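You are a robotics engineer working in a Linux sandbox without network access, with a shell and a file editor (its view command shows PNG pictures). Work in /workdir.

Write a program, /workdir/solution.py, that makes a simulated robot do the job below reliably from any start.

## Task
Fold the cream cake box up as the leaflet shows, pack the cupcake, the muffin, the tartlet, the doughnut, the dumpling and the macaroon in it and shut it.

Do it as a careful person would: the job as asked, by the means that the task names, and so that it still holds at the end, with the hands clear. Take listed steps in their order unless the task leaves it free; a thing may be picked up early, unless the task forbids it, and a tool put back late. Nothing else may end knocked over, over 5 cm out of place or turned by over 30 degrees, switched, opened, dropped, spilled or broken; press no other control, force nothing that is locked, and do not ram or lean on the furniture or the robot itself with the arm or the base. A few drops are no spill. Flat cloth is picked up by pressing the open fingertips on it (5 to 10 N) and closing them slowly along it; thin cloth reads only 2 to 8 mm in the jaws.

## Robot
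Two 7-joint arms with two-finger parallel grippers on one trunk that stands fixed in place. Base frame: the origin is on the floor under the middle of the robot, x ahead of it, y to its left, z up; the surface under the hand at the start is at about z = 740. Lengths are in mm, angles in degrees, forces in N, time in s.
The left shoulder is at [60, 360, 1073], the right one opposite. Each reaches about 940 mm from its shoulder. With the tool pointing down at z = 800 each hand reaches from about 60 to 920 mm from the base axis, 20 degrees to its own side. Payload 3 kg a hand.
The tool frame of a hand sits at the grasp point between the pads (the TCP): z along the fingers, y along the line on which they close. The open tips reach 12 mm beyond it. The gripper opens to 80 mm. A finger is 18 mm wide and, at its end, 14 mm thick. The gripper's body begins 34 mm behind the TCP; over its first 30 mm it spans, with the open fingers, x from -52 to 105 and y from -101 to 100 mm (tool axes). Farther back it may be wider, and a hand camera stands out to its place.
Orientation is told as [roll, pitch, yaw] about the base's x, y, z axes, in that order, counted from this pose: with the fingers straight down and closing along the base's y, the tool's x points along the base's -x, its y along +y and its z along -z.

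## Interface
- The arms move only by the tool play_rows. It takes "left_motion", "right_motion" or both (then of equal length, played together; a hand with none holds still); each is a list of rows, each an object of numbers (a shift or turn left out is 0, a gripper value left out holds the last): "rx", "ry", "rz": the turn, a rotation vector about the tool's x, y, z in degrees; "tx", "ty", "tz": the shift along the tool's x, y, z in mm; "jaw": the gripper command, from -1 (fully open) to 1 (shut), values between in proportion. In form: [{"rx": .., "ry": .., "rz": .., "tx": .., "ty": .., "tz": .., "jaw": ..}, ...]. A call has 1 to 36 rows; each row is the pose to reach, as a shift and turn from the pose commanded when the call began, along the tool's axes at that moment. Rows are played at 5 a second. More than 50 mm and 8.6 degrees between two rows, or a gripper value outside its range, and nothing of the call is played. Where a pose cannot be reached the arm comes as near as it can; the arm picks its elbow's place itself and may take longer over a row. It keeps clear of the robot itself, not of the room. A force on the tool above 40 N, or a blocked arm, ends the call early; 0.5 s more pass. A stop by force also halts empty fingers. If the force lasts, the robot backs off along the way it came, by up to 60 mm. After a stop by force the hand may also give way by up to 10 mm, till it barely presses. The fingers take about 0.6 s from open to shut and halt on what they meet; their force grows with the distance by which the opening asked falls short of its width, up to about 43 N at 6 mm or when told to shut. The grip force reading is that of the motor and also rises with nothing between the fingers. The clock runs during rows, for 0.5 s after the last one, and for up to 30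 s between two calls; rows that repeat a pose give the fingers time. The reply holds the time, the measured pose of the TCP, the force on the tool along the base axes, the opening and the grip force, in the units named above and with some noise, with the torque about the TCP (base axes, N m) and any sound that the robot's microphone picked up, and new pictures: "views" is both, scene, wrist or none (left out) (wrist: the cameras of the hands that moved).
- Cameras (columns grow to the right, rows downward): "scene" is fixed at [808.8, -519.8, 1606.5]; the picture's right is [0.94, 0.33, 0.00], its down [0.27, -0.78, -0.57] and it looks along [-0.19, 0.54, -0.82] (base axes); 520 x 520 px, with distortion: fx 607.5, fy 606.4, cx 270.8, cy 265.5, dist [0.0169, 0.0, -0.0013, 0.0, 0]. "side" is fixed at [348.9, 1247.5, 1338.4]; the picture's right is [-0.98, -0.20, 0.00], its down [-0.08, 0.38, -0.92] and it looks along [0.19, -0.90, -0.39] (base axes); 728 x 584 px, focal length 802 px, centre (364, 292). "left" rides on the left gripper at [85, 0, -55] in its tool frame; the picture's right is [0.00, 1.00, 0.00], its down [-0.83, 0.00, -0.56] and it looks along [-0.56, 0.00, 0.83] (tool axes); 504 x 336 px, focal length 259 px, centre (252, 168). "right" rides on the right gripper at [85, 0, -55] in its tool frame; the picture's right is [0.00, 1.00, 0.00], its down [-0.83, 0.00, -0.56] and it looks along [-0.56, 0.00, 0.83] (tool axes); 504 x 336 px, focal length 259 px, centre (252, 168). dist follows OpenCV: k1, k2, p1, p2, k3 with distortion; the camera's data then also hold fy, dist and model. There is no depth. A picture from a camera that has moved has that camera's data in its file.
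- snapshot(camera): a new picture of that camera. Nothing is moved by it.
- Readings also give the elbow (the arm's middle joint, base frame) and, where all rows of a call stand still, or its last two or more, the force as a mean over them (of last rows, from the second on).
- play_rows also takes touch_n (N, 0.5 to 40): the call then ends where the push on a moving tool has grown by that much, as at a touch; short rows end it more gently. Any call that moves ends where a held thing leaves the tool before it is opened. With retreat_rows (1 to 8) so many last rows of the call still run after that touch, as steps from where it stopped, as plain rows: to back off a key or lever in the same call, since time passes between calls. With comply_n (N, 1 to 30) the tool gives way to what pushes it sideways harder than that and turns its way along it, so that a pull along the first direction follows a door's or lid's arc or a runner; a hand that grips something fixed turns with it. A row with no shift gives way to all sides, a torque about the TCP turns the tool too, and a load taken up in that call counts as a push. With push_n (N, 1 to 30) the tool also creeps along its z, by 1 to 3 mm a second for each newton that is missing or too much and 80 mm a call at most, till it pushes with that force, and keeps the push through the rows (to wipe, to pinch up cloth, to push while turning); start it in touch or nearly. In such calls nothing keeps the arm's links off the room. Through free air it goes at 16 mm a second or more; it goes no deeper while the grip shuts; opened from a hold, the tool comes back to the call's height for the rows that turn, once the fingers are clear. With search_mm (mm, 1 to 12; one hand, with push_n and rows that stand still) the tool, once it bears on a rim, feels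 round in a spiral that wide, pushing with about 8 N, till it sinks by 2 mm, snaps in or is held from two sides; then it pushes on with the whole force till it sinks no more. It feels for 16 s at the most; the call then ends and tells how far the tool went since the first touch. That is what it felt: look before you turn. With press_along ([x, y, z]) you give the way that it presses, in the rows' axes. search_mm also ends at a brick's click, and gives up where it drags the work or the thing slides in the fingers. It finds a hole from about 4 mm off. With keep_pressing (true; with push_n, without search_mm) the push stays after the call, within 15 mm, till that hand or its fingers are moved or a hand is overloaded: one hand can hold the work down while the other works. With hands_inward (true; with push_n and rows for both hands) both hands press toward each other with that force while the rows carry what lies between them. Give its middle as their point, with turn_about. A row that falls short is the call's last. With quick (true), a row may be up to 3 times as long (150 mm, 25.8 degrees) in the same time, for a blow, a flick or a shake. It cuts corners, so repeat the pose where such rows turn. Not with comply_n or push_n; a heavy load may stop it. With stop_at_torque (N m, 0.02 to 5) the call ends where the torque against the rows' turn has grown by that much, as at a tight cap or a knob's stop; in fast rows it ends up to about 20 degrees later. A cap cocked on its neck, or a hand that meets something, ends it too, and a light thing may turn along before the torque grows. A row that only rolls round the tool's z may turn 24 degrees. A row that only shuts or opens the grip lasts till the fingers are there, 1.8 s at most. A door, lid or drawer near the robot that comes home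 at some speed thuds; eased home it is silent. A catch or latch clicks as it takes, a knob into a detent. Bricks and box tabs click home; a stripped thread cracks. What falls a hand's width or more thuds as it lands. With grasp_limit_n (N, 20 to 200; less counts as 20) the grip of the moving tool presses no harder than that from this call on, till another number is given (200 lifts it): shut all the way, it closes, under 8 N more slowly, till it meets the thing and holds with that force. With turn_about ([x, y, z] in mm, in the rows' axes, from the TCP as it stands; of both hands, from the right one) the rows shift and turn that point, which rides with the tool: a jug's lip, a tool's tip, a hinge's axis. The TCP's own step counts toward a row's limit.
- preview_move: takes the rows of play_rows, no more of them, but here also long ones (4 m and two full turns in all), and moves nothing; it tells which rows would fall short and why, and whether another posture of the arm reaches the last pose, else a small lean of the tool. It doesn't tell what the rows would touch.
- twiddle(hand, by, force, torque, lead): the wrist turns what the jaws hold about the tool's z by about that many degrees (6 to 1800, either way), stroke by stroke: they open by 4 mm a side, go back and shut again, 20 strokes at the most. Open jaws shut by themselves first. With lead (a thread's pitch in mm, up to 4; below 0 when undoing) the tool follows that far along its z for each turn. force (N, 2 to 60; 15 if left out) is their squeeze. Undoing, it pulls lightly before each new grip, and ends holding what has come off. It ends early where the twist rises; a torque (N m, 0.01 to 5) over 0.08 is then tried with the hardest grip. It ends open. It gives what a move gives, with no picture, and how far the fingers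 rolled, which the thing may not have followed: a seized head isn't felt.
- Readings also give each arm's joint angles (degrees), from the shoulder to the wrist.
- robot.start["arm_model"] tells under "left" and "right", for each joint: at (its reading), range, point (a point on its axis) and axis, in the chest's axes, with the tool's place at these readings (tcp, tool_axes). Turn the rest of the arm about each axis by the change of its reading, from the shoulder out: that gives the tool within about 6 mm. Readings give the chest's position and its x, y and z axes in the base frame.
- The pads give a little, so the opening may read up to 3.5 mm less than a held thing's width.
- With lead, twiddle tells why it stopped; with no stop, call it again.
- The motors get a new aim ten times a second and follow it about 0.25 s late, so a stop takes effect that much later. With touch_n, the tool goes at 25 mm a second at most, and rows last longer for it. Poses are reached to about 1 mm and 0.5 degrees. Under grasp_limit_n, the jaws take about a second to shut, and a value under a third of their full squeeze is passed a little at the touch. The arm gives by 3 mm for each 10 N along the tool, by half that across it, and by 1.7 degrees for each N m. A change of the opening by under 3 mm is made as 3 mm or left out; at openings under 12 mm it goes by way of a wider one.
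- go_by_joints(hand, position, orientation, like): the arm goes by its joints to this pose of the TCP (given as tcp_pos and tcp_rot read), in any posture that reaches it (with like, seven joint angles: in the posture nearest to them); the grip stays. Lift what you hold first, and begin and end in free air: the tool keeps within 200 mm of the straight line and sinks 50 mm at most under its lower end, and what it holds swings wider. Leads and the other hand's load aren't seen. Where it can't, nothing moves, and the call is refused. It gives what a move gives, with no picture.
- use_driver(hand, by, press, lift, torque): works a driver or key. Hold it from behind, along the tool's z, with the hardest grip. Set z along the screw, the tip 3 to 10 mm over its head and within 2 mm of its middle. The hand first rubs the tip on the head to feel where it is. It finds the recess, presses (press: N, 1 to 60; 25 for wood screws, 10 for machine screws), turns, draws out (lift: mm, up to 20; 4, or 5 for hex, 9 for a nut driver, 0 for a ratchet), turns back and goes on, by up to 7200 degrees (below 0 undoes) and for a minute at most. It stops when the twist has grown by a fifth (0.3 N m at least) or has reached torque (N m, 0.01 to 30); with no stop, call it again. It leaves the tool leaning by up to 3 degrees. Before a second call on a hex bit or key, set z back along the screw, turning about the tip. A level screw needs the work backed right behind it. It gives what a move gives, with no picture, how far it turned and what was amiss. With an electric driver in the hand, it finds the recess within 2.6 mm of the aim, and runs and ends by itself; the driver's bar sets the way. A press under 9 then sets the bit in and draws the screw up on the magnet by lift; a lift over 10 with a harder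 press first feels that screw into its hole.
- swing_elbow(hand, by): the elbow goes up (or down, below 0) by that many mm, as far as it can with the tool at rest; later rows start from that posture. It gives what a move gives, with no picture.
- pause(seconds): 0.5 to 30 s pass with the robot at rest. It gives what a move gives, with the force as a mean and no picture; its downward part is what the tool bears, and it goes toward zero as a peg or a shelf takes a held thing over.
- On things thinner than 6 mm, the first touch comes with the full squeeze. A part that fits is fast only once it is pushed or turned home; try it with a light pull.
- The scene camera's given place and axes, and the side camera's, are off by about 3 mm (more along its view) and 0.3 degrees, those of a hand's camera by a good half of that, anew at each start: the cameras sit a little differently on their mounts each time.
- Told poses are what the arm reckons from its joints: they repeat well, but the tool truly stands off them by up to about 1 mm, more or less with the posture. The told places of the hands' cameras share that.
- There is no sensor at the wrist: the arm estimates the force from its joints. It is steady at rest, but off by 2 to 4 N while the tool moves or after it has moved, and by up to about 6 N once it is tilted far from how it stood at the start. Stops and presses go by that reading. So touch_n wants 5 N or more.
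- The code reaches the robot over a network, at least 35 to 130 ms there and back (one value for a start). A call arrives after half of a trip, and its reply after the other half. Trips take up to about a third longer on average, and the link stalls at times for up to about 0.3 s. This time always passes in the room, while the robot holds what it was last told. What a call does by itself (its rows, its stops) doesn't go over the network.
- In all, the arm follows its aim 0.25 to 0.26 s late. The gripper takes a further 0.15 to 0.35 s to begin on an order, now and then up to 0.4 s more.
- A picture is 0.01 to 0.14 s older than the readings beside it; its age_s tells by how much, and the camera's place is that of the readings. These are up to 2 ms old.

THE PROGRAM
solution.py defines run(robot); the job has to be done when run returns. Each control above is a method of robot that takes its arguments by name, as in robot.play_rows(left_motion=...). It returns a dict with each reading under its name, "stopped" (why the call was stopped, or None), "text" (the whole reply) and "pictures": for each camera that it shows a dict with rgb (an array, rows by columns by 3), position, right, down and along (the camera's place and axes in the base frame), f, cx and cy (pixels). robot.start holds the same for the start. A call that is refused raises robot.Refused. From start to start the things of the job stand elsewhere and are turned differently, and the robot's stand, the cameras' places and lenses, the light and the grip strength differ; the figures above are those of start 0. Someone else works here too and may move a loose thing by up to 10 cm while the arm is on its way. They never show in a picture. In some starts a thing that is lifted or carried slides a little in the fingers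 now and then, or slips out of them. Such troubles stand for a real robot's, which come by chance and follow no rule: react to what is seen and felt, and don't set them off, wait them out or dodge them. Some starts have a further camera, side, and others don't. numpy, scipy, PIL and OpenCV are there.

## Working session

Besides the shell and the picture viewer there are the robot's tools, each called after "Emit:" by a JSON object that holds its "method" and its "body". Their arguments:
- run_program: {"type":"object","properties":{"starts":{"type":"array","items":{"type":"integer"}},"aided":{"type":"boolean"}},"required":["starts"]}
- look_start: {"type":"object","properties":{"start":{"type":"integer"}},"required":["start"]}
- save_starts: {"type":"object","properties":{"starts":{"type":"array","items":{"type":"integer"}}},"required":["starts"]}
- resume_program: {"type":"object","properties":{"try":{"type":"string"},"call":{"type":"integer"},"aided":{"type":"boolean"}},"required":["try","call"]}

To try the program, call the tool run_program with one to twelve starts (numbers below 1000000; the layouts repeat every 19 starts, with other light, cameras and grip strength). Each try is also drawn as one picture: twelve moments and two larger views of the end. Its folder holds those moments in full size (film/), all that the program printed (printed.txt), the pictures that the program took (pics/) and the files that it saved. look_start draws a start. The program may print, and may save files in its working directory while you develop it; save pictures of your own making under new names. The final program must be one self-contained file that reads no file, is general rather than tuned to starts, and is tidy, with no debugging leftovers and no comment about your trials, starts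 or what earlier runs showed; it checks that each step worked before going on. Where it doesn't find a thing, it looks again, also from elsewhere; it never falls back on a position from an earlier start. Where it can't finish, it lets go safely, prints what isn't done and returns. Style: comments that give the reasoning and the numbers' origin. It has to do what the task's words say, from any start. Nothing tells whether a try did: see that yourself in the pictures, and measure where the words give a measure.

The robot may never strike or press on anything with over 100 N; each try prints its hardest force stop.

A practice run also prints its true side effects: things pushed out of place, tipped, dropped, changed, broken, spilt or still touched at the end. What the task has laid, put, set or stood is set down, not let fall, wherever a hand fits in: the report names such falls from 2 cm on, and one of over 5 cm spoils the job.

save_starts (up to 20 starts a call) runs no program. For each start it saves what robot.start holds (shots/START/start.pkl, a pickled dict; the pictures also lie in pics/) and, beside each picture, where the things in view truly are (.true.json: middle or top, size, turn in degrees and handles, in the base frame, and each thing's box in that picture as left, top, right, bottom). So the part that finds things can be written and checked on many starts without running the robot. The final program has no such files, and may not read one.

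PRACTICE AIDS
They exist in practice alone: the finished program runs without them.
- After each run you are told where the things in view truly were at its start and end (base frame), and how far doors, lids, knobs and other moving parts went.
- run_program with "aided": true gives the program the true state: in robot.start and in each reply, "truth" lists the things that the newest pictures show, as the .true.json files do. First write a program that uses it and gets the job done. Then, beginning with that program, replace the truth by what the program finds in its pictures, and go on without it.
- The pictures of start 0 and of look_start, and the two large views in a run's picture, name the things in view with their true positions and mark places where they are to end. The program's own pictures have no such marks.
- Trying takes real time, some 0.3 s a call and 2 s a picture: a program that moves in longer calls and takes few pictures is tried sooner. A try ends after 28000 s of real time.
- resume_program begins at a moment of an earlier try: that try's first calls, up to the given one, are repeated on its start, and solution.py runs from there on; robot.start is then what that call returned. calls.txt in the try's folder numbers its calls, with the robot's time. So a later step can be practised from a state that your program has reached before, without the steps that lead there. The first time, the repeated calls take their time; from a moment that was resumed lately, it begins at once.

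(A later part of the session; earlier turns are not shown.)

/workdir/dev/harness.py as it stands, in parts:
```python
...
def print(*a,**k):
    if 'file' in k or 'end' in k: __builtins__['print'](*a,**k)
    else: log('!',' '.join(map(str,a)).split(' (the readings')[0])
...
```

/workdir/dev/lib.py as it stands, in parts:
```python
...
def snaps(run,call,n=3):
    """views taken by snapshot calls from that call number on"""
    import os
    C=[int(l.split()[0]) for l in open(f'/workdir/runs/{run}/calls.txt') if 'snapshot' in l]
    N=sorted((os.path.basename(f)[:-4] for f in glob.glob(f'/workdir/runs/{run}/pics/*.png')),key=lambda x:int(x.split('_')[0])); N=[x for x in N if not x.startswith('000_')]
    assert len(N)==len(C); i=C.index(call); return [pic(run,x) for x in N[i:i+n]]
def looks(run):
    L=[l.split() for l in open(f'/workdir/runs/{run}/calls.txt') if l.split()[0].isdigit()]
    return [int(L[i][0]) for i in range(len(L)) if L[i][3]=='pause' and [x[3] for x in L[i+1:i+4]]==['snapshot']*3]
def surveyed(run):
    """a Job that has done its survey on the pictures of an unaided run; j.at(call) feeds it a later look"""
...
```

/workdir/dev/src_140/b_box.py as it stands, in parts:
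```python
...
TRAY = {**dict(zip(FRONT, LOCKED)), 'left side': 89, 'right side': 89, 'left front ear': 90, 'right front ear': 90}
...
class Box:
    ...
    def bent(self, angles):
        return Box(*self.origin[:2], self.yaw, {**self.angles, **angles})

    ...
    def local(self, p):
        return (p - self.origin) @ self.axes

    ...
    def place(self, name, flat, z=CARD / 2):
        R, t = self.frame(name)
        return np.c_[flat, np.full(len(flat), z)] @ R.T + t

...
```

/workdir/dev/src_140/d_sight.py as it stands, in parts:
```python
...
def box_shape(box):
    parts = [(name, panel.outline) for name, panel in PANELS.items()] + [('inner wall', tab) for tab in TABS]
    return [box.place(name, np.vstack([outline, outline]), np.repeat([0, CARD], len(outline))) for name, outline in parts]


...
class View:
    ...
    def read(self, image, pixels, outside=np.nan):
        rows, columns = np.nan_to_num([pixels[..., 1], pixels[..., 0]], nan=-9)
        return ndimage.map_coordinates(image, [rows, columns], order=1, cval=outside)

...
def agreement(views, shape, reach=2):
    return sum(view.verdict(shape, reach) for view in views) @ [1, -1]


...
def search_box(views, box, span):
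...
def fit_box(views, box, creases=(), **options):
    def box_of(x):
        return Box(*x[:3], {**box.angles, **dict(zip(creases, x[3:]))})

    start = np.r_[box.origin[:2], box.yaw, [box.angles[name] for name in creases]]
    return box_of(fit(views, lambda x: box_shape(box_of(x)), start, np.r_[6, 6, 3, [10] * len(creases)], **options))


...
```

View /workdir/dev/a.png

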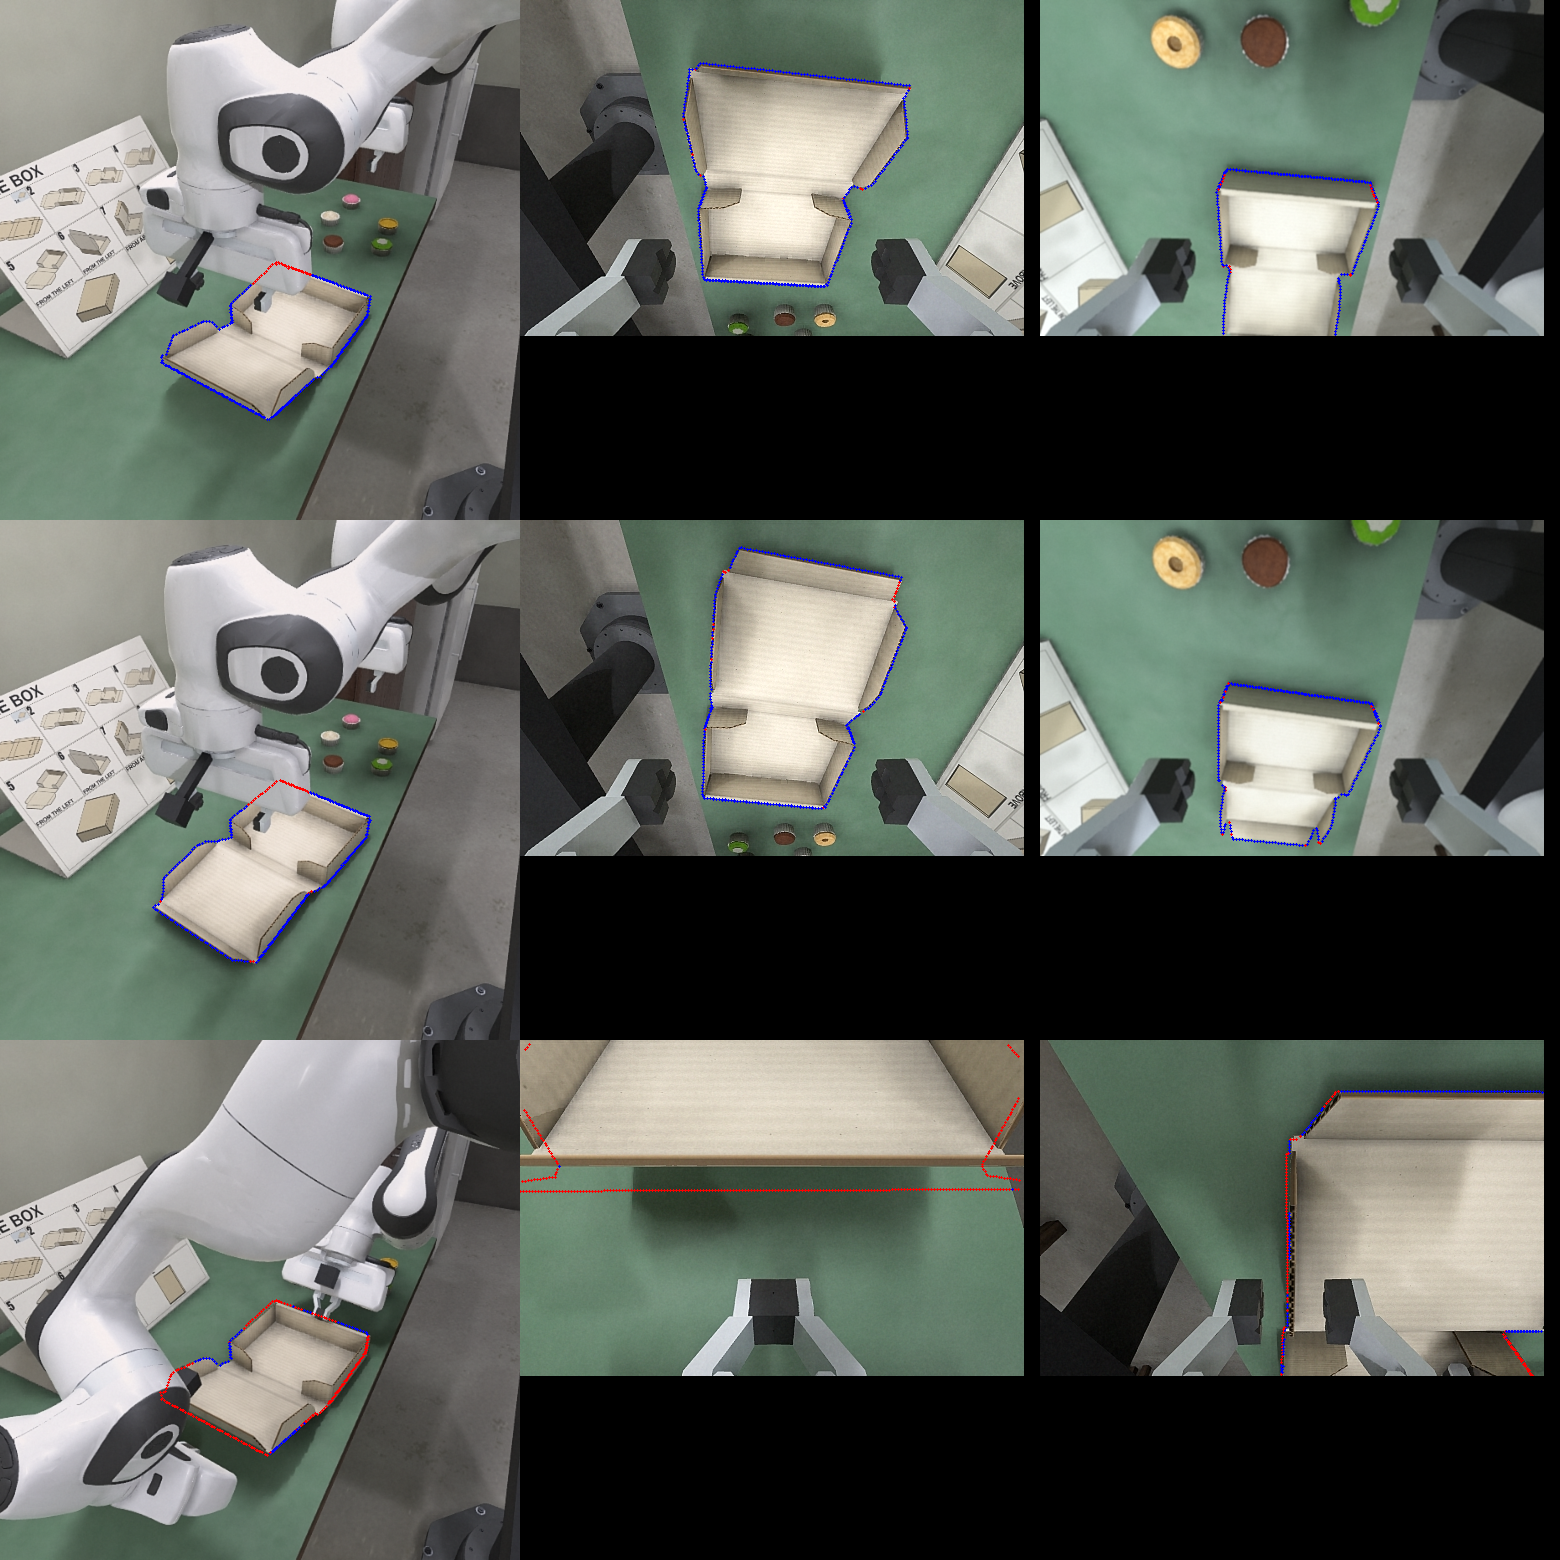

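```bash
cd /workdir; cat dev/strokes.py; for r in runs/140_* runs/145_*; do r=${r#runs/}; echo "== $r"; python3 dev/strokes.py $r | grep -E '\*\* 1 [0-9] [0-9] w[0-9] [0-9] [0-9]' | sed -e 's/???*/?/g' | awk '{printf "%s(%s) ", $(NF-1), $0 ~ /w1/ ? "a":"b"} END {print ""}'; done
```

```text
# strokes.py run : calls of an unaided run grouped by looks (look = pause + 3 snapshots)
import sys
L=[l.split() for l in open(f'/workdir/runs/{sys.argv[1]}/calls.txt') if l.split()[0].isdigit()]
a,b=(int(x) for x in (sys.argv[2:4] or (0,99999)))
s='';t0=0;i=0
while i<len(L):
    n,t,k=int(L[i][0]),float(L[i][1]),L[i][3]
    if k=='pause' and [x[3] for x in L[i+1:i+4]]==['snapshot']*3:
        if a<=n<=b: print(s,'-> LOOK',n,t)
        s=''; i+=4; t0=float(L[i-1][1]); continue
    s+={'play_rows':f' {t-t0:.0f}','pause':f' w{t-t0:.0f}','snapshot':'*','preview_move':'?'}.get(k,' '+k); t0=t; i+=1
== 140_start304
920(b) 
== 140_start305
582(a) 810(b) 
== 140_start306
630(a) 858(b) 
== 140_start308
630(a) 889(b) 
== 140_start310
888(b) 
== 140_start311
700(a) 931(b) 
== 140_start312

== 140_start313
970(b) 
== 140_start314
770(a) 994(b) 
== 140_start316
640(a) 912(b) 
== 140_start317
752(b) 
== 140_start321
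904(b) 
== 145_start405
657(a) 885(b) 
== 145_start410
545(a) 
== 145_start413
1001(b) 
== 145_start414
497(a) 721(b) 
== 145_start422
681(a) 724(a) 952(b) 974(b) 996(b) 
== 145_start423
555(a) 789(b) 
== 145_start425
788(b) 
== 145_start440
530(a) 763(b) 
== 145_start453
798(b) 
== 145_start454
779(a) 1009(b) 
== 145_start455
961(b) 
== 145_start458
811(b) 
```

```bash
cd /workdir; cat src/d_sight.py | sed -n 1,175p; nproc
```

```text
# ---------------------------------------------------------------------------- seeing
# Everything is found by its silhouette against the green table. A shape is a list of convex
# parts, each given by its corners; a placing is x, y and yaw.
PASTRIES = 6
CUP = 23.0             # radius of the pastries' paper cups at their rim
CUP_HEIGHT = 22.0
# How far a camera may sit from where it is said to: mm and degrees, in its own axes.
MOUNT_SPREAD = {True: [1.7, 1.7, 2.5, 0.17, 0.17, 0.17], False: [3, 3, 6, 0.3, 0.3, 0.3]}


def circle(radius, z, count=24):
    c, s = cos_sin(np.arange(count) * 360 / count)
    return np.c_[radius * c, radius * s, np.full(count, z)]


def placed(points, x, y, yaw=0.0):
    return points @ turn(UP, yaw).T + [x, y, TABLE]


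def grid(*axes):
    return np.stack(np.meshgrid(*axes, indexing='ij'), -1).reshape(-1, len(axes)).astype(float)


def board(rise, across):
    """Points on the leaflet, which leans back from the middle of its foot."""
    rise, across = grid(rise, across).T
    return np.c_[rise * 153, across * 212.5, rise * 265]


def box_shape(box):
    parts = [(name, panel.outline) for name, panel in PANELS.items()] + [('inner wall', tab) for tab in TABS]
    return [box.place(name, np.vstack([outline, outline]), np.repeat([0, CARD], len(outline))) for name, outline in parts]


def pastry_shape(x, y):
    return [placed(np.vstack([circle(17.5, 0), circle(CUP, CUP_HEIGHT), circle(12, 27)]), x, y)]


class View:
    """A picture with its camera, and which of its pixels show the table."""

    def __init__(self, name, picture, mount):
        self.name, self.picture, self.mount = name, picture, mount
        self.axes = np.array([picture[k] for k in ('right', 'down', 'along')], float)
        self.rgb = cv2.GaussianBlur(np.asarray(picture['rgb'], np.float32), (0, 0), 0.7) + 2
        red, green, blue = np.moveaxis(self.rgb, 2, 0)
        # Each camera has its own colour cast, so the table's tint is taken from the picture. On the
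        # log scale of green over red, white things lie 0.25 below it and the table's shadows 0.08.
        tint, warmth = np.log(green / red), np.log(green / blue)
        likely = (tint + warmth > 0.36) & (tint > 0.05) & (green > 25)
        usual = [np.median(x[likely]) if likely.mean() > 0.02 else 0.2 for x in (tint, warmth)]
        table = (tint > usual[0] - 0.12) & (abs(warmth - usual[1]) < 0.35) & (green > 18)
        # Green icing that is blurred into its white cup has the same tint, but is half as bright again.
        table &= green < 1.3 * np.percentile(np.r_[green[table], 255], 90)
        self.table = cv2.medianBlur(table.astype(np.uint8), 3).astype(np.float32)
        # About 0 on card in any light, and linear in a blend of colours, so blur doesn't shift its steps.
        self.greenness = green - np.exp(usual[0] - 0.28) * red

    def project(self, points, mount=None):
        """Pixels of points in the base frame; those behind the lens get NaN."""
        mount = self.mount if mount is None else mount
        d = ((points - self.picture['position']) @ self.axes.T - mount[:3]) @ turn(mount[3:], np.linalg.norm(mount[3:]))
        depth = np.where(d[..., 2] > 15, d[..., 2], np.nan)
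        x, y = d[..., 0] / depth, d[..., 1] / depth
        if self.picture.get('dist') is not None:
            k1, k2, p1, p2, k3 = self.picture['dist']
            r = np.minimum(x * x + y * y, 1)
            grow = 1 + r * (k1 + r * (k2 + r * k3)) + 2 * (p1 * y + p2 * x)
            x, y = x * grow + p2 * r, y * grow + p1 * r
        f = self.picture['f']
        return np.stack([f * x + self.picture['cx'], (self.picture.get('fy') or f) * y + self.picture['cy']], -1) - 0.5

    def read(self, image, pixels, outside=np.nan):
        rows, columns = np.nan_to_num([pixels[..., 1], pixels[..., 0]], nan=-9)
        return ndimage.map_coordinates(image, [rows, columns], order=1, cval=outside)

    def silhouette(self, shape, pixels):
        """Points round a shape, as mixes of two corners each and as pixels, and a step outward from each
        of them. That step is a pixel, or 0.75 mm for what is close to the lens."""
        cover, edges = np.zeros(self.table.shape, np.float32), [np.zeros((0, 2), int)]
        for part in np.split(np.arange(len(pixels)), np.cumsum([len(part) for part in shape])[:-1]):
            if np.isfinite(pixels[part]).all():
                hull = part[cv2.convexHull(pixels[part].astype(np.float32), returnPoints=False).ravel()]
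                cv2.fillConvexPoly(cover, np.round(8 * pixels[hull]).astype(np.int32), 1, shift=3)
                edges.append(np.c_[hull, np.roll(hull, -1)])
        edges = np.vstack(edges)
        along = pixels[edges[:, 1]] - pixels[edges[:, 0]]
        lengths = np.linalg.norm(along, axis=1)
        ends = np.cumsum(lengths)
        way = np.arange(1, lengths.sum(), 3.0)
        i = np.searchsorted(ends, way)
        mix = np.zeros((len(i), len(pixels)))
        share = (ends[i] - way) / lengths[i]
        mix[np.arange(len(i))[:, None], edges[i]] = np.c_[share, 1 - share]
        depth = (mix @ np.vstack(shape) - self.picture['position']) @ self.axes[2]
        outward = along[i, ::-1] * [1, -1] * (np.maximum(1, 0.75 * self.picture['f'] / depth) / lengths[i])[:, None]
        points = mix @ np.nan_to_num(pixels)
        free = self.read(cover, points + 2.5 * outward) < 0.1
        return mix[free], points[free], outward[free]

    def edges(self, points, outward, reach):
        """How far from each point a thing gives way to the table; NaN if it doesn't within that reach."""
        steps = np.arange(-reach - 2, reach + 2.1, 0.5)
        table = self.read(self.table, points[:, None] + steps[:, None] * outward[:, None])
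        found = (table[:, :-8] < 0.3) & (table[:, 3:-5] < 0.5) & (table[:, 4:-4] >= 0.5) & (table[:, 8:] > 0.7)
        nearest = steps[4:-4][np.argmin(np.where(found, abs(steps[4:-4]), 99), axis=1)]
        steps = nearest[:, None] + np.arange(-2.5, 2, 0.5)
        slope = np.diff(self.read(self.greenness, points[:, None] + steps[..., None] * outward[:, None]))
        weight = np.maximum(slope, 0.01) ** 2
        return np.where(found.any(1), (weight * (steps[:, 1:] - 0.25)).sum(1) / weight.sum(1), np.nan)

    def verdict(self, shape, reach=2):
        """At how many points of a shape's silhouette there is an edge, and at how many there is bare table."""
        _, points, outward = self.silhouette(shape, self.project(np.vstack(shape)))
        near = np.nan_to_num(1 - (self.edges(points, outward, reach) / (reach + 1)) ** 2)
        return np.array([near.sum(), (self.read(self.table, points - reach * outward) > 0.5).sum()])


def agreement(views, shape, reach=2):
    return sum(view.verdict(shape, reach) for view in views) @ [1, -1]


def borne_out(views, shape, reach=4):
    edges, bare = sum(view.verdict(shape, reach) for view in views)
    return bare <= 0.15 * edges


def fit(views, shape_of, start, spread, reaches=(10, 7, 4, 3, 3), mounts=False):
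    """Adjusts the numbers that make a shape, each known to about `spread`, till its silhouette lies on the
    pictures' edges. With `mounts` the cameras' seats are adjusted too."""
    cameras = {view.name: view.mount for view in views} if mounts else {}
    count = len(start)
    spread = np.concatenate([spread] + [MOUNT_SPREAD[name in HANDS] for name in cameras])
    x = np.concatenate([start, *cameras.values()])
    start = np.r_[start, np.zeros(6 * len(cameras))]
    shape = shape_of(x[:count])

    def pixels_of(x):
        corners, seats = np.vstack(shape_of(x[:count])), dict(zip(cameras, x[count:].reshape(-1, 6)))
        return np.array([view.project(corners, seats.get(view.name)) for view in views])

    for reach in reaches:
        pixels = pixels_of(x)
        slopes = np.nan_to_num(np.stack([pixels_of(x + 0.01 * step) - pixels for step in np.eye(len(x))], -1) / 0.01)
        A, b = [np.diag(1 / spread)], [(start - x) / spread]
        for view, corners, slope in zip(views, pixels, slopes):
            mix, points, outward = view.silhouette(shape, corners)
            off = view.edges(points, outward, reach)
            # Neighbouring points err alike, so each counts little; far ones may be some other thing's edge.
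            weight = np.nan_to_num(0.7 / np.sqrt(1 + (3 * off / reach) ** 2))
            A.append(np.einsum('nk,nkp,n->np', outward, np.tensordot(mix, slope, 1), weight / (outward ** 2).sum(1)))
            b.append(np.nan_to_num(off) * weight)
        x = x + np.linalg.lstsq(np.vstack(A), np.concatenate(b), rcond=None)[0]
    for mount, seat in zip(cameras.values(), x[count:].reshape(-1, 6)):
        mount[:] = seat
    return x[:count]


def search(views, inside, outside, around, span, strictness=1):
    """The placing near `around` that puts the inside points off the table's green and the outside ones on it."""
    points = np.vstack([inside, outside])
    sign = np.r_[np.full(len(inside), -strictness / len(inside)), np.full(len(outside), 1 / len(outside))]
    step = np.array([20.0, 20.0, 8.0])
    for _ in range(3):
        xs, ys, yaws = (middle + s * np.arange(-np.ceil(w / s), np.ceil(w / s) + 1) for middle, w, s in zip(around, span, step))
        shifts = grid(xs, ys, [0])[:, None]
        scores = sum(np.array([view.read(soft, view.project(placed(points, 0, 0, yaw) + shifts), 0) @ sign for yaw in yaws])
                     for view in views for soft in [cv2.GaussianBlur(view.table, (0, 0), step[0] / 5)])
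        k, i = np.unravel_index(np.argmax(scores), scores.shape)
        around, span, step = np.r_[shifts[i, 0, :2], yaws[k]], 1.5 * step, step / 2.5
    return around


def search_box(views, box, span):
2
```

```bash
cd /workdir; cat > dev/rl.py <<'E'
# how far the box shifts between the last look and the close look of each raise_lid
exec(open('/workdir/dev/lib.py').read())
import re,os
K=['back wall','lid','lid flap']
LOCK=dict(TRAY); LOCK.update({'left back ear':80,'right back ear':80,'left lid wing':90,'right lid wing':90,'lid flap':47})
def full(V,box):
    c=[fit_box(V,search_box(V,box.bent({'back wall':b,'lid':l}),(200,200,40))) for b,l in ((5,2),(20,0),(36,3),(48,10))]
    c=[fit_box(V,fit_box(V,x,K[:2]),K[:2]) for x in c]
    return max(c,key=lambda x:agreement(V,box_shape(x),3))
for r in sys.argv[1:]:
    L=[l.split() for l in open(f'/workdir/runs/{r}/calls.txt') if l.split()[0].isdigit()]
    s=''.join({'play_rows':'p','pause':'w','snapshot':'s','preview_move':'?'}.get(x[3],'g') for x in L)
    j=surveyed(r); LK=looks(r); box=j.box.bent(LOCK)
    for m in re.finditer(r'\?ppsspppwpp\?+p+wsss',s):
        c=int(L[m.start()+3][0]); before=max(x for x in LK if x<c); after=min(x for x in LK if x>c)
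        out=[]
        def get(c,n):
            V=snaps(r,c,n)
            for v in V: v.mount=j.mounts[v.name]
            return V
        box=full(get(before+1,3),box); C=get(c,2); b2=fit_box(C,box); b3=fit_box(C,fit_box(C,box,K[:2]),K[:2]); b4=full(get(after+1,3),box)
        d=lambda b:np.r_[box.local(b.place('lid',[(0,263.5)],0)[0])-box.local(box.place('lid',[(0,263.5)],0)[0]),b.yaw-box.yaw]
        print(r,c,np.array([box.angles[k] for k in K[:2]]),'rigid',d(b2),'bent',d(b3),'after',np.r_[box.local(b4.origin)[:2],b4.yaw-box.yaw],np.array([b4.angles[k] for k in K[:2]]),flush=True)
E
ls runs | grep -E '^(140|145)_' | OMP_NUM_THREADS=1 OPENBLAS_NUM_THREADS=1 xargs -P2 -n3 python3 dev/rl.py 2>&1 | sort
```

```text
140_start304 237 [49.5  4.7] rigid [-26.9 -10.4   0.    6.3] bent [-28.1 -11.8   0.5   6.9] after [35.1 -0.4 -0.1] [-8.9 21.7]
140_start304 272 [-8.9 21.7] rigid [-4.9 -6.9  0.  -0.3] bent [-16.    3.6  25.7   0.5] after [-24.5  -0.5  -1.2] [15.  -9.6]
140_start304 650 [16.   3.2] rigid [ 2.5 -0.8  0.   0. ] bent [ 0.7 -1.3  2.4  0.1] after [-1.  -0.5 -0. ] [34.7  3.5]
140_start304 909 [35.1  2.8] rigid [0.7 1.1 0.  0. ] bent [ 0.9 -0.2 -3.5  0. ] after [ 0.  -0.9 -0. ] [42.8 26.1]
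140_start305 166 [-0.7  1.9] rigid [-0.4  0.4  0.   0.2] bent [ 15.5   0.7 -38.   -4.1] after [ 41.9 -45.3  -0.7] [-5.4 16.7]
140_start305 211 [-5.4 16.7] rigid [-0.9  2.9  0.  -1. ] bent [-8.6  4.3  9.4  0.4] after [-7.9  1.4  3.4] [-0.2  9.4]
140_start305 571 [14.6  5.8] rigid [ 1.7 -1.   0.   0.1] bent [ 0.8 -0.4  1.4  0. ] after [-0.7 -0.6 -0.2] [34.4  4.8]
140_start305 799 [34.9  4.1] rigid [0.4 0.6 0.  0.1] bent [ 0.6  0.1 -1.3  0.1] after [ 0.1 -0.8  0.1] [43.1 25.8]
140_start306 154 [52.3  4.1] rigid [10.5 -5.6  0.  -1. ] bent [ 17.3 -10.6   4.   -2.3] after [ -55.3 -168.7  -19. ] [-4.1 14.9]
140_start306 235 [14.5  0.9] rigid [-0.3  4.1  0.  -0.6] bent [  0.3   8.8 -36.4  -0.7] after [  8.8 -71.7  -0.8] [14.1 -9. ]
140_start306 619 [11.1  8.6] rigid [ 1.2 -5.6  0.  -0.1] bent [ 0.9 -2.  10.  -0.2] after [ 0.  -0.1 -0.1] [28.8  5.8]
140_start306 847 [26.9  8.2] rigid [-0.7  0.2  0.  -0.1] bent [-0.2 -0.7 -2.4 -0.1] after [-0.1 -0.2 -0.1] [42.7 25.9]
140_start308 189 [ 26.  -23.2] rigid [-3.9 -8.2  0.   1.1] bent [ -0.5 -11.1  -7.5   0. ] after [-17.3 201.   19.1] [21.6 18.7]
140_start308 212 [21.6 18.7] rigid [ 6.   4.1  0.  -2.6] bent [ 8.7 -2.5 -8.9 -3.6] after [ -64.2 -190.4  -20. ] [3.1 5.4]
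140_start308 245 [3.1 5.4] rigid [-0.8  4.   0.  -0. ] bent [-2.5  4.8  1.3  0.2] after [ -4.1 104.1   0.7] [28.1 26.9]
140_start308 619 [15.7  3.3] rigid [ 2.8 -1.3  0.  -0.1] bent [ 1.4 -2.   2.1 -0. ] after [ 0.1 -0.2 -0. ] [33.9  4.5]
140_start308 878 [34.3  3.9] rigid [ 0.2  0.1  0.  -0.1] bent [ 0.3 -0.1 -0.8 -0.1] after [ 0.  -0.8 -0.1] [43.5 25.8]
140_start310 213 [32.8  3.1] rigid [-1.4 -1.4  0.   1. ] bent [  2.6 -13.4 -17.3  -0.6] after [ 28.1 -61.3  -8.6] [-1.  11.4]
140_start310 241 [-1.  11.4] rigid [ 0.7  2.9  0.  -1.1] bent [-21.2  -0.2  33.9   2.9] after [ -9.4 105.3   0.2] [ 9.2 28.5]
140_start310 648 [14.6  5. ] rigid [-7.8 -4.6  0.   0.1] bent [ 0.7 -0.7  9.5  0. ] after [-0.2 -0.9 -0. ] [33.9  4.1]
140_start310 877 [33.6  4.5] rigid [0.6 2.1 0.  0. ] bent [ 0.9  1.9 -0.4  0. ] after [ 0.2 -0.1 -0. ] [44.4 24.7]
140_start311 173 [-9.4 20.6] rigid [-9.3  0.4  0.   2.7] bent [-3.9 -1.2  2.5  0.9] after [ 20.3 -56.6  20.7] [31.4  7.9]
140_start311 195 [31.4  7.9] rigid [ 8.7 -1.2  0.  -1.9] bent [  8.5  17.8 -50.7  -1.4] after [  5.7 -16.6 -17.5] [-6.9 19.7]
140_start311 689 [16.5  1.9] rigid [-1.7 -1.5  0.   0.1] bent [ 0.3 -0.4  2.9 -0.1] after [-0.  -0.3  0. ] [35.3  3.3]
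140_start311 920 [34.4  4.3] rigid [-0.1 -0.   0.  -0. ] bent [-0.2 -0.1 -0.2 -0. ] after [ 0.1 -0.2  0. ] [44.5 23.7]
140_start312 145 [28.7 14.8] rigid [-5.4  0.2  0.   2.2] bent [-7.6 -5.  -0.6  3.1] after [ 27.8 -71.9  -0.2] [4.5 4.2]
140_start312 173 [4.5 4.2] rigid [-0.   3.3  0.  -0.1] bent [-7.4  4.  10.4  1.2] after [-3.1  0.6  2.6] [-5.4 17. ]
140_start312 590 [13.2  6. ] rigid [ 1.2 -3.1  0.  -0. ] bent [ 0.1 -1.5  4.2  0.1] after [ 0.3 -1.1  0. ] [33.7  4.7]
140_start312 849 [34.4  3.8] rigid [-0.3 -1.6  0.   0.2] bent [-0.2 -1.3  0.8  0.2] after [ 0.5 -0.9  0.1] [43.4 24.4]
140_start313 103 [58.7 -3.4] rigid [ 4.5  4.5  0.  -3.6] bent [ 4.8  7.8 -3.1 -3.7] after [-21.  -72.9  -3.1] [6.  1.5]
140_start313 125 [6.  1.5] rigid [-4.8  4.4  0.   0.2] bent [-8.7  4.4  4.3  0.9] after [-5.9 71.7  0. ] [47.9  9.4]
140_start313 727 [13.1  7.3] rigid [ 1.9  1.3  0.  -0.4] bent [ 1.7  0.9  0.6 -0.4] after [-0.2 -0.2 -0.2] [33.2  5.8]
140_start313 959 [32.   7.3] rigid [ 0.7  0.8  0.  -0.1] bent [ 1.   0.8 -0.1 -0.1] after [ 0.1 -0.8 -0.1] [43.5 24.5]
140_start314 337 [48.6  6. ] rigid [24.5  4.5  0.  -4. ] bent [32.3  4.7  0.6 -6.4] after [ 24.5 -60.3  -8.8] [3.6 4.5]
140_start314 377 [3.6 4.5] rigid [-15.    9.8   0.    1. ] bent [-15.2   8.2  13.5   1. ] after [-5.2 -0.5  2.3] [-6.4 18.2]
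140_start314 759 [16.2  4.3] rigid [ 4.4 -5.1  0.  -0.3] bent [ 1.4 -2.5  6.8 -0.1] after [-0.5 -0.6 -0.1] [34.2  3.5]
140_start314 983 [34.6  3.1] rigid [ 0.9 -2.2  0.   0. ] bent [ 0.7 -1.7  1.4  0. ] after [-0.3 -1.2 -0.1] [43.6 24.3]
140_start316 123 [6. 2.] rigid [ 5.9  7.7  0.  -1.5] bent [  7.4   7.1 -15.   -1.9] after [-16.5   0.3  -0.1] [11.3 -4.8]
140_start316 151 [11.3 -4.8] rigid [-0.9  3.6  0.  -0.1] bent [-1.5  4.1  1.2  0. ] after [-1.4  1.8  3.8] [-2.8 13.5]
140_start316 629 [15.6  3.9] rigid [ 3.  -5.8  0.  -0.3] bent [ 1.5 -2.1  8.4 -0.2] after [-0.3 -1.1  0. ] [33.1  3.8]
140_start316 901 [32.2  4.9] rigid [-0.  -0.2  0.   0. ] bent [-0.3  0.   0.6  0. ] after [-0.2 -1.1 -0. ] [42.9 25.3]
140_start317 116 [13.  -6.8] rigid [ 5.4 -0.4  0.  -0.2] bent [ 6.9 -4.3 22.2 -0.5] after [0.6 0.5 0.5] [35.7 27.9]
140_start317 512 [14.9  4.7] rigid [ 0.4 -1.8  0.  -0.1] bent [ 0.7 -0.9  3.7 -0.2] after [-0.1 -1.2 -0.1] [32.5  3.1]
140_start317 741 [32.1  3.7] rigid [ 0.2 -0.3  0.  -0. ] bent [ 0.3 -0.   0.7 -0.1] after [-0.3 -1.6 -0.2] [43.4 24.7]
140_start317 92 [14.1 -8.1] rigid [-1.7 -0.2  0.   0.4] bent [ -3.7   1.6 -23.7   0.8] after [-23.   -0.7  -1. ] [13.  -6.8]
140_start321 146 [43.5 13.8] rigid [-2.3 -1.2  0.   0.3] bent [-5.6 -7.6  3.4  0.6] after [  7.5 -16.3  38.4] [ 0.2 35.3]
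140_start321 170 [ 0.2 35.3] rigid [-2.3 -4.7  0.   1.7] bent [ 17.6 -32.2  24.8  -2.7] after [-0.1 -0.9 -0. ] [ 0.  27.7]
140_start321 611 [56.2  0.3] rigid [0. 0. 0. 0.] bent [0. 0. 0. 0.] after [  3.1   5.2 -66.9] [33.3  5. ]
140_start321 893 [34.3  3.8] rigid [ 0.3  0.9  0.  -0.1] bent [ 0.2  0.4 -1.5 -0.1] after [-0.  -0.3  0. ] [44.3 24.2]
145_start405 146 [44.3 12.3] rigid [-1.8 -2.6  0.   0.4] bent [-1.6 -1.4 -1.4  0.5] after [  5.8 -24.3  39.9] [ 1.3 22.3]
145_start405 168 [ 1.3 22.3] rigid [ 5.3 -7.5  0.  -2.1] bent [-17.7  -2.3  -8.8   4.4] after [-0.3 -0.1 -0. ] [ 1.1 11.6]
145_start405 646 [59.5 -1.4] rigid [0. 0. 0. 0.] bent [0. 0. 0. 0.] after [-41.6 -12.8 -56.7] [32.5  4.8]
145_start405 874 [32.2  5.2] rigid [0.  0.5 0.  0.1] bent [-0.4  0.9  0.9  0.1] after [ 0.3 -1.   0. ] [44.2 23.8]
145_start410 100 [ 8.1 -1. ] rigid [-1.6  5.7  0.   0.1] bent [-0.3  9.4  0.1 -0.4] after [-6.   0.4  1. ] [ 8.9 -2. ]
145_start410 534 [15.4  7.9] rigid [ 2.4 -0.8  0.  -0.3] bent [ 0.3 -0.8  2.  -0.1] after [-0.1 -0.4 -0. ] [33.3  6. ]
145_start410 763 [33.4  5.9] rigid [-0.3  0.8  0.  -0. ] bent [-0.3  0.4 -1.1  0. ] after [-0.  -0.7  0.1] [42.5 26.7]
145_start410 78 [3.5 5.1] rigid [-7.2 -3.8  0.   2.1] bent [-21.3 -17.3  10.7   5.2] after [-12.8   0.4  -1.1] [ 8.1 -1. ]
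145_start413 184 [13.4 -7.1] rigid [-6.6 -4.6  0.   2.1] bent [ 21.8  -5.4 -25.7  -3.5] after [-17.5   0.4  -0.5] [14.9 -9.3]
145_start413 233 [14.9 -9.3] rigid [-5.   6.2  0.   0.8] bent [-5.5  8.5  0.   0.9] after [-5.6 29.4 60.9] [ 66.3 -10.1]
145_start413 728 [16.   1.4] rigid [ 6.5 -4.3  0.  -0.1] bent [-3.5 -1.2 12.6 -0.1] after [ 0.2 -0.9 -0. ] [34.   4.8]
145_start413 990 [34.5  4. ] rigid [ 0.4 -2.1  0.  -0. ] bent [ 0.5 -1.6  1.5 -0. ] after [-0.3 -0.7 -0.1] [43.7 16.8]
145_start414 129 [49.  11.1] rigid [ 9.5  0.9  0.  -3.2] bent [ 8.4 -8.6  9.6 -0.7] after [ 8.   7.3 -4.2] [ 6.2 -0.8]
145_start414 486 [42.9 16.7] rigid [0. 0. 0. 0.] bent [0. 0. 0. 0.] after [-0.2 -0.6 -0.1] [34.   5.5]
145_start414 710 [33.7  5.7] rigid [ 0.4 -2.   0.   0. ] bent [ 0.5 -1.   2.9  0. ] after [-0.3 -1.  -0.1] [42.9 25.6]
145_start414 89 [53.   3.5] rigid [-22.5  -6.2   0.    5.2] bent [-20.8 -11.4   4.8   4.3] after [-24.   19.8   4.3] [49.  11.1]
145_start422 215 [13.3 30.4] rigid [ 1.9  0.   0.  -0.8] bent [ 5.5 -1.4 -7.  -2. ] after [-4.  29.6 -0.3] [28.3 36.4]
145_start422 247 [28.3 36.4] rigid [ 4.2 -3.3  0.  -1.9] bent [ 4.3 -6.3 -2.  -2. ] after [ -44.3 -111.9  -22.3] [-1.1 25.7]
145_start422 670 [16.8  3.7] rigid [ 3.2 -8.4  0.  -0.4] bent [ 2.2 -3.6  7.6 -0.2] after [ 3.9 -3.9 -3.3] [ 31.5 -39.6]
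145_start422 713 [16.5  0.4] rigid [ 3.9 -8.1  0.  -0.4] bent [ 1.6 -3.4  9.8 -0.2] after [ 0.4 -1.5 -0. ] [34.1  2.3]
145_start422 941 [33.   3.6] rigid [ 0.3 -1.   0.  -0.1] bent [ 0.5 -1.2 -0.5 -0.1] after [-0.1 -0.5 -0. ] [43.1  8.3]
145_start422 963 [43.1  8.3] rigid [ 1.1 -1.4  0.  -0.1] bent [ 1.1 -1.5 -0.1 -0.1] after [ 0.1 -0.2 -0. ] [45.2  7.7]
145_start422 985 [45.2  7.7] rigid [ 0.8 -1.7  0.  -0.1] bent [ 0.7 -1.7 -0.  -0. ] after [-0.3 -0.9  0. ] [44.7  8.8]
145_start423 162 [11.9 -5.6] rigid [ 1.3  3.2  0.  -0.6] bent [-6.4  2.  17.5  0.8] after [-2.3 -0.2  0.4] [ 32.  -30.1]
145_start423 544 [15.5  4.9] rigid [ 0.7 -7.4  0.  -0. ] bent [-0.5 -1.6  8.9  0.1] after [-0.6 -2.1 -0.1] [34.8  2.7]
145_start423 778 [35.6  1.7] rigid [-1.2 -1.6  0.   0.1] bent [-1.3 -1.2  1.   0.1] after [-0.7 -0.5 -0. ] [43.4 25.1]
145_start425 122 [36.6 26.1] rigid [ 1.9 -0.   0.  -0.7] bent [ 1.8 -0.4  0.1 -0.9] after [-137.2 -117.2  -11.7] [54.3  4.6]
145_start425 146 [54.3  4.6] rigid [-3.   4.2  0.   1.5] bent [-6.9  2.   2.8  3.2] after [ -3.5 -11.3 -31.8] [-6.3 18.2]
145_start425 544 [15.2  5.6] rigid [ 2.6 -1.9  0.  -0.2] bent [ 0.2 -1.3  3.7 -0.2] after [-0.1 -0.8 -0.1] [33.9  4.8]
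145_start425 777 [32.3  6.8] rigid [ 0.1 -5.7  0.   0. ] bent [-0.5 -4.8  2.   0. ] after [-0.3 -2.2 -0.2] [44.5 22.3]
145_start440 125 [ 19.2 -14.5] rigid [-15.4 -15.3   0.    6.9] bent [  0.5 -23.4 -71.2   2.6] after [-23.5  98.4  27.6] [46.3 11.7]
145_start440 147 [46.3 11.7] rigid [ 1.1  1.8  0.  -0.6] bent [ 2.8 -1.   1.8 -2.5] after [-2.3 -2.1 -0.3] [48. 11.]
145_start440 519 [20.8 -3. ] rigid [-0.2 -1.3  0.   0.2] bent [ 2.2 -0.3  4.6 -0. ] after [ 0.1 -0.8 -0. ] [35.9  1.4]
145_start440 752 [37.1 -0.1] rigid [1.7 1.  0.  0. ] bent [ 1.7  0.4 -1.4  0. ] after [-0.7 -0.8  0.2] [43.9 24.3]
145_start453 108 [6.3 2.1] rigid [10.9 -4.   0.  -2.2] bent [-32.9 -14.6  86.7   2.5] after [7.2 0.1 2. ] [5.2 3.4]
145_start453 144 [5.2 3.4] rigid [ 3.4  4.1  0.  -0.6] bent [ 2.2  4.1  0.7 -0.4] after [-6.3 23.5 -1.7] [48.4 13.1]
145_start453 528 [13.3  7.7] rigid [ 3.6 -7.5  0.  -0.2] bent [ 0.9 -0.9 13.6  0. ] after [-0.1  0.  -0.1] [30.1  4.9]
145_start453 787 [30.6  4.4] rigid [ 0.7 -2.7  0.   0. ] bent [ 0.  -0.7  4.8  0.1] after [-0.3 -0.9 -0.1] [43.5 23.2]
145_start454 120 [50.3  2.2] rigid [10.4 -2.5  0.  -2.3] bent [ 14.1  60.4 -95.8  -2.6] after [-27.6  -0.1   0.9] [11.7 -4.9]
145_start454 152 [11.7 -4.9] rigid [-0.3 -1.2  0.   0. ] bent [ -3.5 -23.6  66.3   0.6] after [-2.2 -0.1 -0.8] [13.8 -7.6]
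145_start454 768 [13.4  5.6] rigid [-6.  -5.   0.   0.1] bent [ 0.8 -3.7  8.7 -0.1] after [-0.2 -0.8 -0.2] [31.9  6.2]
145_start454 998 [30.9  7.5] rigid [ 0.7 -5.1  0.  -0. ] bent [ 0.6 -3.7  3.4 -0. ] after [-0.  -1.4 -0.1] [42.4 25. ]
145_start455 170 [-1.6 26.5] rigid [10.5  3.   0.  -2.9] bent [12.3 -6.1 -5.7 -3.5] after [ -20.3 -133.3   -1.8] [-3.6 14.5]
145_start455 200 [-3.6 14.5] rigid [ 2.8  2.5  0.  -1.2] bent [ 0.5  2.8  8.7 -0.8] after [-0.3  0.  -0.6] [-3.5 14.5]
145_start455 721 [12.1  6.9] rigid [ 2.4 -3.3  0.  -0.3] bent [-1.  -1.2  5.3  0.1] after [ 0.5 -0.9  0. ] [34.4  4. ]
145_start455 950 [34.4  4. ] rigid [-0.3 -1.7  0.   0. ] bent [-0.4 -1.2  1.3  0. ] after [-0.2 -0.7  0.1] [43.5 15.5]
145_start458 177 [48.4  6.7] rigid [ 0.3 -0.2  0.  -0. ] bent [-1.3  1.   0.   0.1] after [29.6 -0.1  0.4] [-1.2 11.4]
145_start458 213 [-1.2 11.4] rigid [ 0.4  4.8  0.  -1.7] bent [-15.7   5.8  20.    1.1] after [-8.9  0.1 -0.4] [47.6 12.4]
145_start458 571 [13.9  4.7] rigid [ 3.9 -6.6  0.  -0.4] bent [-0.2 -4.   8.3  0.1] after [-0.1 -1.1 -0.1] [33.5  3.7]
145_start458 800 [33.7  3.6] rigid [ 0.2 -3.4  0.  -0. ] bent [ 0.1 -2.7  1.8  0. ] after [-0.5 -0.9  0.1] [42.1 25.7]
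```

```bash
cd /workdir; cp -r src dev/src_145; cp solution.py dev/solution_145.py; cat dev/harness.py; cat dev/extra.py 2>/dev/null; cat dev/final.sh; cat dev/multi.py; python3 dev/again.py "145_start422 659 535.5,162.1,-6.0 dict(LOCK,BW=19.9,lid=-0.6,LF=49.3,LLW=92,RLW=89.6) d.attempt(d.raise_lid,102,0.5)"
```

```text
# ---- dev harness
import pickle, time
np.set_printoptions(suppress=True, linewidth=200, precision=1)
KEEP=('mounts','table','leaflet','loose','boxed','things','guesses','clicks','vacant','lockings')
FOOD=('cupcake','muffin','tartlet','doughnut','dumpling','macaroon')
SHORT=lambda k:''.join(w[0] for w in k.split()).upper() if ' ' in k else k
def log(*a):
    with open('log.txt','a') as f: print(*a,file=f)
def print(*a,**k):
    if 'file' in k or 'end' in k: __builtins__['print'](*a,**k)
    else: log('!',' '.join(map(str,a)).split(' (the readings')[0])
class Dev(Job):
    def __init__(s,robot):
        if 'arm_model' not in robot.start: robot.start['arm_model']=STATE['arm_model']
        super().__init__(robot); s.marks=[]; s.t0=time.time(); s.T={}; s.nl=0; s.shown=[]
        if STATE:
            s.aim={h:Pose(*p) for h,p in STATE['aim'].items()}; s.box=Box(*STATE['box']); s.__dict__.update(STATE['keep'])
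            h=STATE['holder']; s.holder=h and Option(h[0],[Pose(*h[1])],0,h[2])
    def state(s,name=''):
        h=s.holder
        return pickle.loads(pickle.dumps(dict(name=name,t=s.reply['time_s'],aim={k:tuple(v) for k,v in s.aim.items()},box=s.box and (*s.box.origin[:2],s.box.yaw,s.box.angles),keep={k:getattr(s,k) for k in KEEP},holder=h and (h.hand,tuple(h.poses[0]),h.how),arm_model=s.robot.start['arm_model'],reply={k:v for k,v in s.reply.items() if k not in('pictures','truth')})))
    def mark(s,name):
        s.marks.append(s.state(name)); pickle.dump(s.marks,open('marks.pkl','wb'))
    def views(s,*names):
        out=[]; s.T={}
        for n in names:
            r=s.robot.snapshot(camera=n); t=r.get('truth') or []; t=t if isinstance(t,list) else t['things']
            s.T.update({x['name'].replace('cream cake box ',''):x for x in t}); out.append(View(n,r['pictures'][n],s.mounts[n]))
        s.nl+=1; pickle.dump(dict(pics={v.name:v.picture for v in out},T=s.T,state=s.state()),open(f'v{s.nl:03}.pkl','wb'))
        return out
    def errors(s):
        T=s.T; o=''
        if 'cream cake box' in T:
            b=T['cream cake box']; e=np.r_[-s.box.local(np.r_[b['centre'][:2],740])[:2],s.box.yaw-b['yaw']]
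            if abs(e).max()>2.8 or b['tilt']: o+=f" POSE ERR {e} tilt {b['tilt']}"
        bad={SHORT(k):(round(s.box.angles[k]),t['now']) for k,t in T.items() if 'now' in t and abs(t['now']-s.box.angles[k])>(4 if 'ear' not in k and k not in FRONT[1:] else 9)}
        P=s.loose+s.boxed; pe=[(f,round(min([np.linalg.norm(p-T[f]['centre'][:2]) for p in P]+[999]))) for f in FOOD if f in T]
        pe=[x for x in pe if x[1]>15]
        return o+(f' ANG ERR {bad}' if bad else '')+(f' FOOD ERR {pe}' if pe else '')
    def confirm(s,*h):
        b=s.box; v=super().confirm(*h); log(' confirm v%d'%s.nl,b.local(s.box.origin)[:2],round(s.box.yaw-b.yaw,1),s.errors()); return v
    def survey(s):
        super().survey(); print('survey',s.box.origin[:2],round(s.box.yaw,1),len(s.loose),s.errors()); s.mark('survey')
    def attempt(s,stroke,*a):
        b=s.box; tag=stroke.__name__+' '+' '.join(SHORT(x) for x in a if isinstance(x,str)); log('==',len(s.marks),tag)
        super().attempt(stroke,*a)
        ch=' '.join(f'{SHORT(k)}={v:.0f}' for k,v in s.box.angles.items() if abs(v-b.angles[k])>2.5); mv=np.r_[b.local(s.box.origin)[:2],s.box.yaw-b.yaw]
        line=f"{len(s.marks)} {tag} t{s.reply['time_s']:.0f} v{s.nl}: {ch}"+(f' moved {mv.round()}' if abs(mv).max()>3 else '')+(f' food {len(s.loose)}+{len(s.boxed)}' if len(s.loose)!=6 else '')+s.errors()
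        log(line,'real',round(time.time()-s.t0)); s.mark(tag)
    def play(s,rows,step=45,**k):
        try: super().play(rows,step,**k)
        finally:
            for h in rows:
                p=s.pose(h); F=s.force(h)
                if s.box and (np.linalg.norm(F)>4.5 or p.p[2]<790): log(' ',h[0],s.reply['time_s'],s.box.local(p.p),'e',(p.p-rows[h][-1].p)@s.box.axes,'F',F@s.box.axes,'w',p.w,s.reply[h+'_grip_force'],'| oF',s.force(OTHER[h])@s.box.axes)
    def take(s,reply,moved=()):
        ex=[l for l in reply['text'].split('\n') if l and not l.startswith(('time_s','left_','right_','chest','stops so','left joints','right joints'))]
        if ex: log('  TXT',str(ex)[:400])
        super().take(reply,moved)
    def rehearse(s,legs):
        rb=s.robot; txt=[]
        class W:
            Refused=rb.Refused
            def preview_move(_,**k):
                try: r=rb.preview_move(**k)
                except rb.Refused as e: txt.append(str(e)); raise
                txt.append(str(len(next(iter(k.values()))))+' rows '+r['text'].replace('\n',' ').replace('the arm would meet','').replace('would fall short','')); return r
        s.robot=W()
        try: ok=super().rehearse(legs)
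        finally: s.robot=rb
        d=lambda h,p:(h[0],s.box.local(p.p).round().astype(int).tolist(),round(s.arms[h].yaw(p)-s.box.yaw),round(np.degrees(np.arcsin(p.R[2,0]))))
        if not ok: log('  (rehearsal failed)',[d(h,w[-1]) for h,w in legs[-2:]],txt[0][:260])
        return ok
    def set_up(s,*a):
        t=time.process_time(); c=super().set_up(*a)
        d=lambda o:(o.hand,round(s.arms[o.hand].yaw(o.poses[0])-s.box.yaw),round(np.degrees(np.arcsin(o.poses[0].R[2,0]))))
        log('  PAIR',d(c),s.box.local(c.poses[0].p).round(),'hold',d(s.holder),s.holder.how,round(time.process_time()-t,1),'s cpu')
        return c
    def grip_lightly(s,h,p):
        super().grip_lightly(h,p); T=s.T; f=min([f for f in FOOD if f in T],key=lambda f:np.linalg.norm(p.p[:2]-T[f]['centre'][:2]),default=None)
        log('  GRIP',f,h,f and ((p.p-T[f]['centre'])@p.R)[:2],round(np.degrees(np.arcsin(p.R[2,0]))),s.aim[h].w,s.pose(h).w,s.reply[h+'_grip_force'])
    def reckon_anew(s,h):
        a=s.aim[h]; super().reckon_anew(h)
        if a is not s.aim[h]: log('  RECKON',h,s.aim[h].p-a.p,round(57*abs(s.aim[h].R-a.R).max(),1))
    def see(s,*cams,tag=''):
        T={}
        for n in cams:
            t=s.robot.snapshot(camera=n).get('truth') or []; T.update({SHORT(x['name'].replace('cream cake box ','')):round(x['now']) for x in t if 'now' in x})
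        old=s.__dict__.setdefault('seen',{}); h=cams[0]; p=s.pose(h)
        print(tag,s.box.local(p.p).round()[1 if abs(s.box.local(p.p)[0])<25 else 0:],'F',(s.force(h)@s.box.axes).round(),'w',p.w,' '.join(f'{k}={v}' for k,v in T.items() if old.get(k,0)!=v)); old.update(T)
#!/bin/bash
cd /workdir && cat src/[a-z]_*.py > solution.py && python3 -m py_compile solution.py && wc -l solution.py
# multi.py "run mark step;step" ... : one dev build that serves several resumes (picked by the robot's time)
import sys,glob,pickle,base64,os
src=''.join(open(f).read() for f in sorted(glob.glob('/workdir/src/[a-y]_*.py'))); A=[]
for a in sys.argv[1:]:
    r,m,steps=a.split(' ',2); d=f'/workdir/runs/{r}'
    st=pickle.load(open(d+'/v%03d.pkl'%int(m[1:]),'rb'))['state'] if m[0]=='v' else pickle.load(open(d+'/marks.pkl','rb'))[int(m)]
    n=[l.split()[0] for l in open(d+'/calls.txt') if l.split()[0].isdigit() and float(l.split()[1])<=st['t']+0.051 and 'snapshot' not in l and 'preview' not in l]
    print('resume',r,'call',n[-1],st['name']); A.append((st,steps.split(';')))
s='\nimport pickle,base64\nALL=pickle.loads(base64.b64decode(%r))\n'%base64.b64encode(pickle.dumps(A))
extra=open('/workdir/dev/extra.py').read() if os.path.exists('/workdir/dev/extra.py') else ''
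open('/workdir/solution.py','w').write(src+s+open('/workdir/dev/harness.py').read()+extra+'''
def run(robot):
    global STATE
    STATE,steps=min(ALL,key=lambda a:abs(a[0]['t']-robot.start['time_s']))
    d=Dev(robot)
    for step in steps:
        try: eval(step,dict(globals(),d=d))
        except (Unfinished,Setback) as e: print('UNFINISHED',e)
''')
```

```bash
cd /workdir; cat >> solution.py <<'E'
run0=run
def run(robot):
    if abs(robot.start['time_s']-1058.0)<1: return run0(robot)
    for c in ('scene','left','right'): robot.snapshot(camera=c)
    log({k:v for k,v in robot.start.items() if 'force' in k or 'tcp' in k})
E
```

```text
(no output)
```

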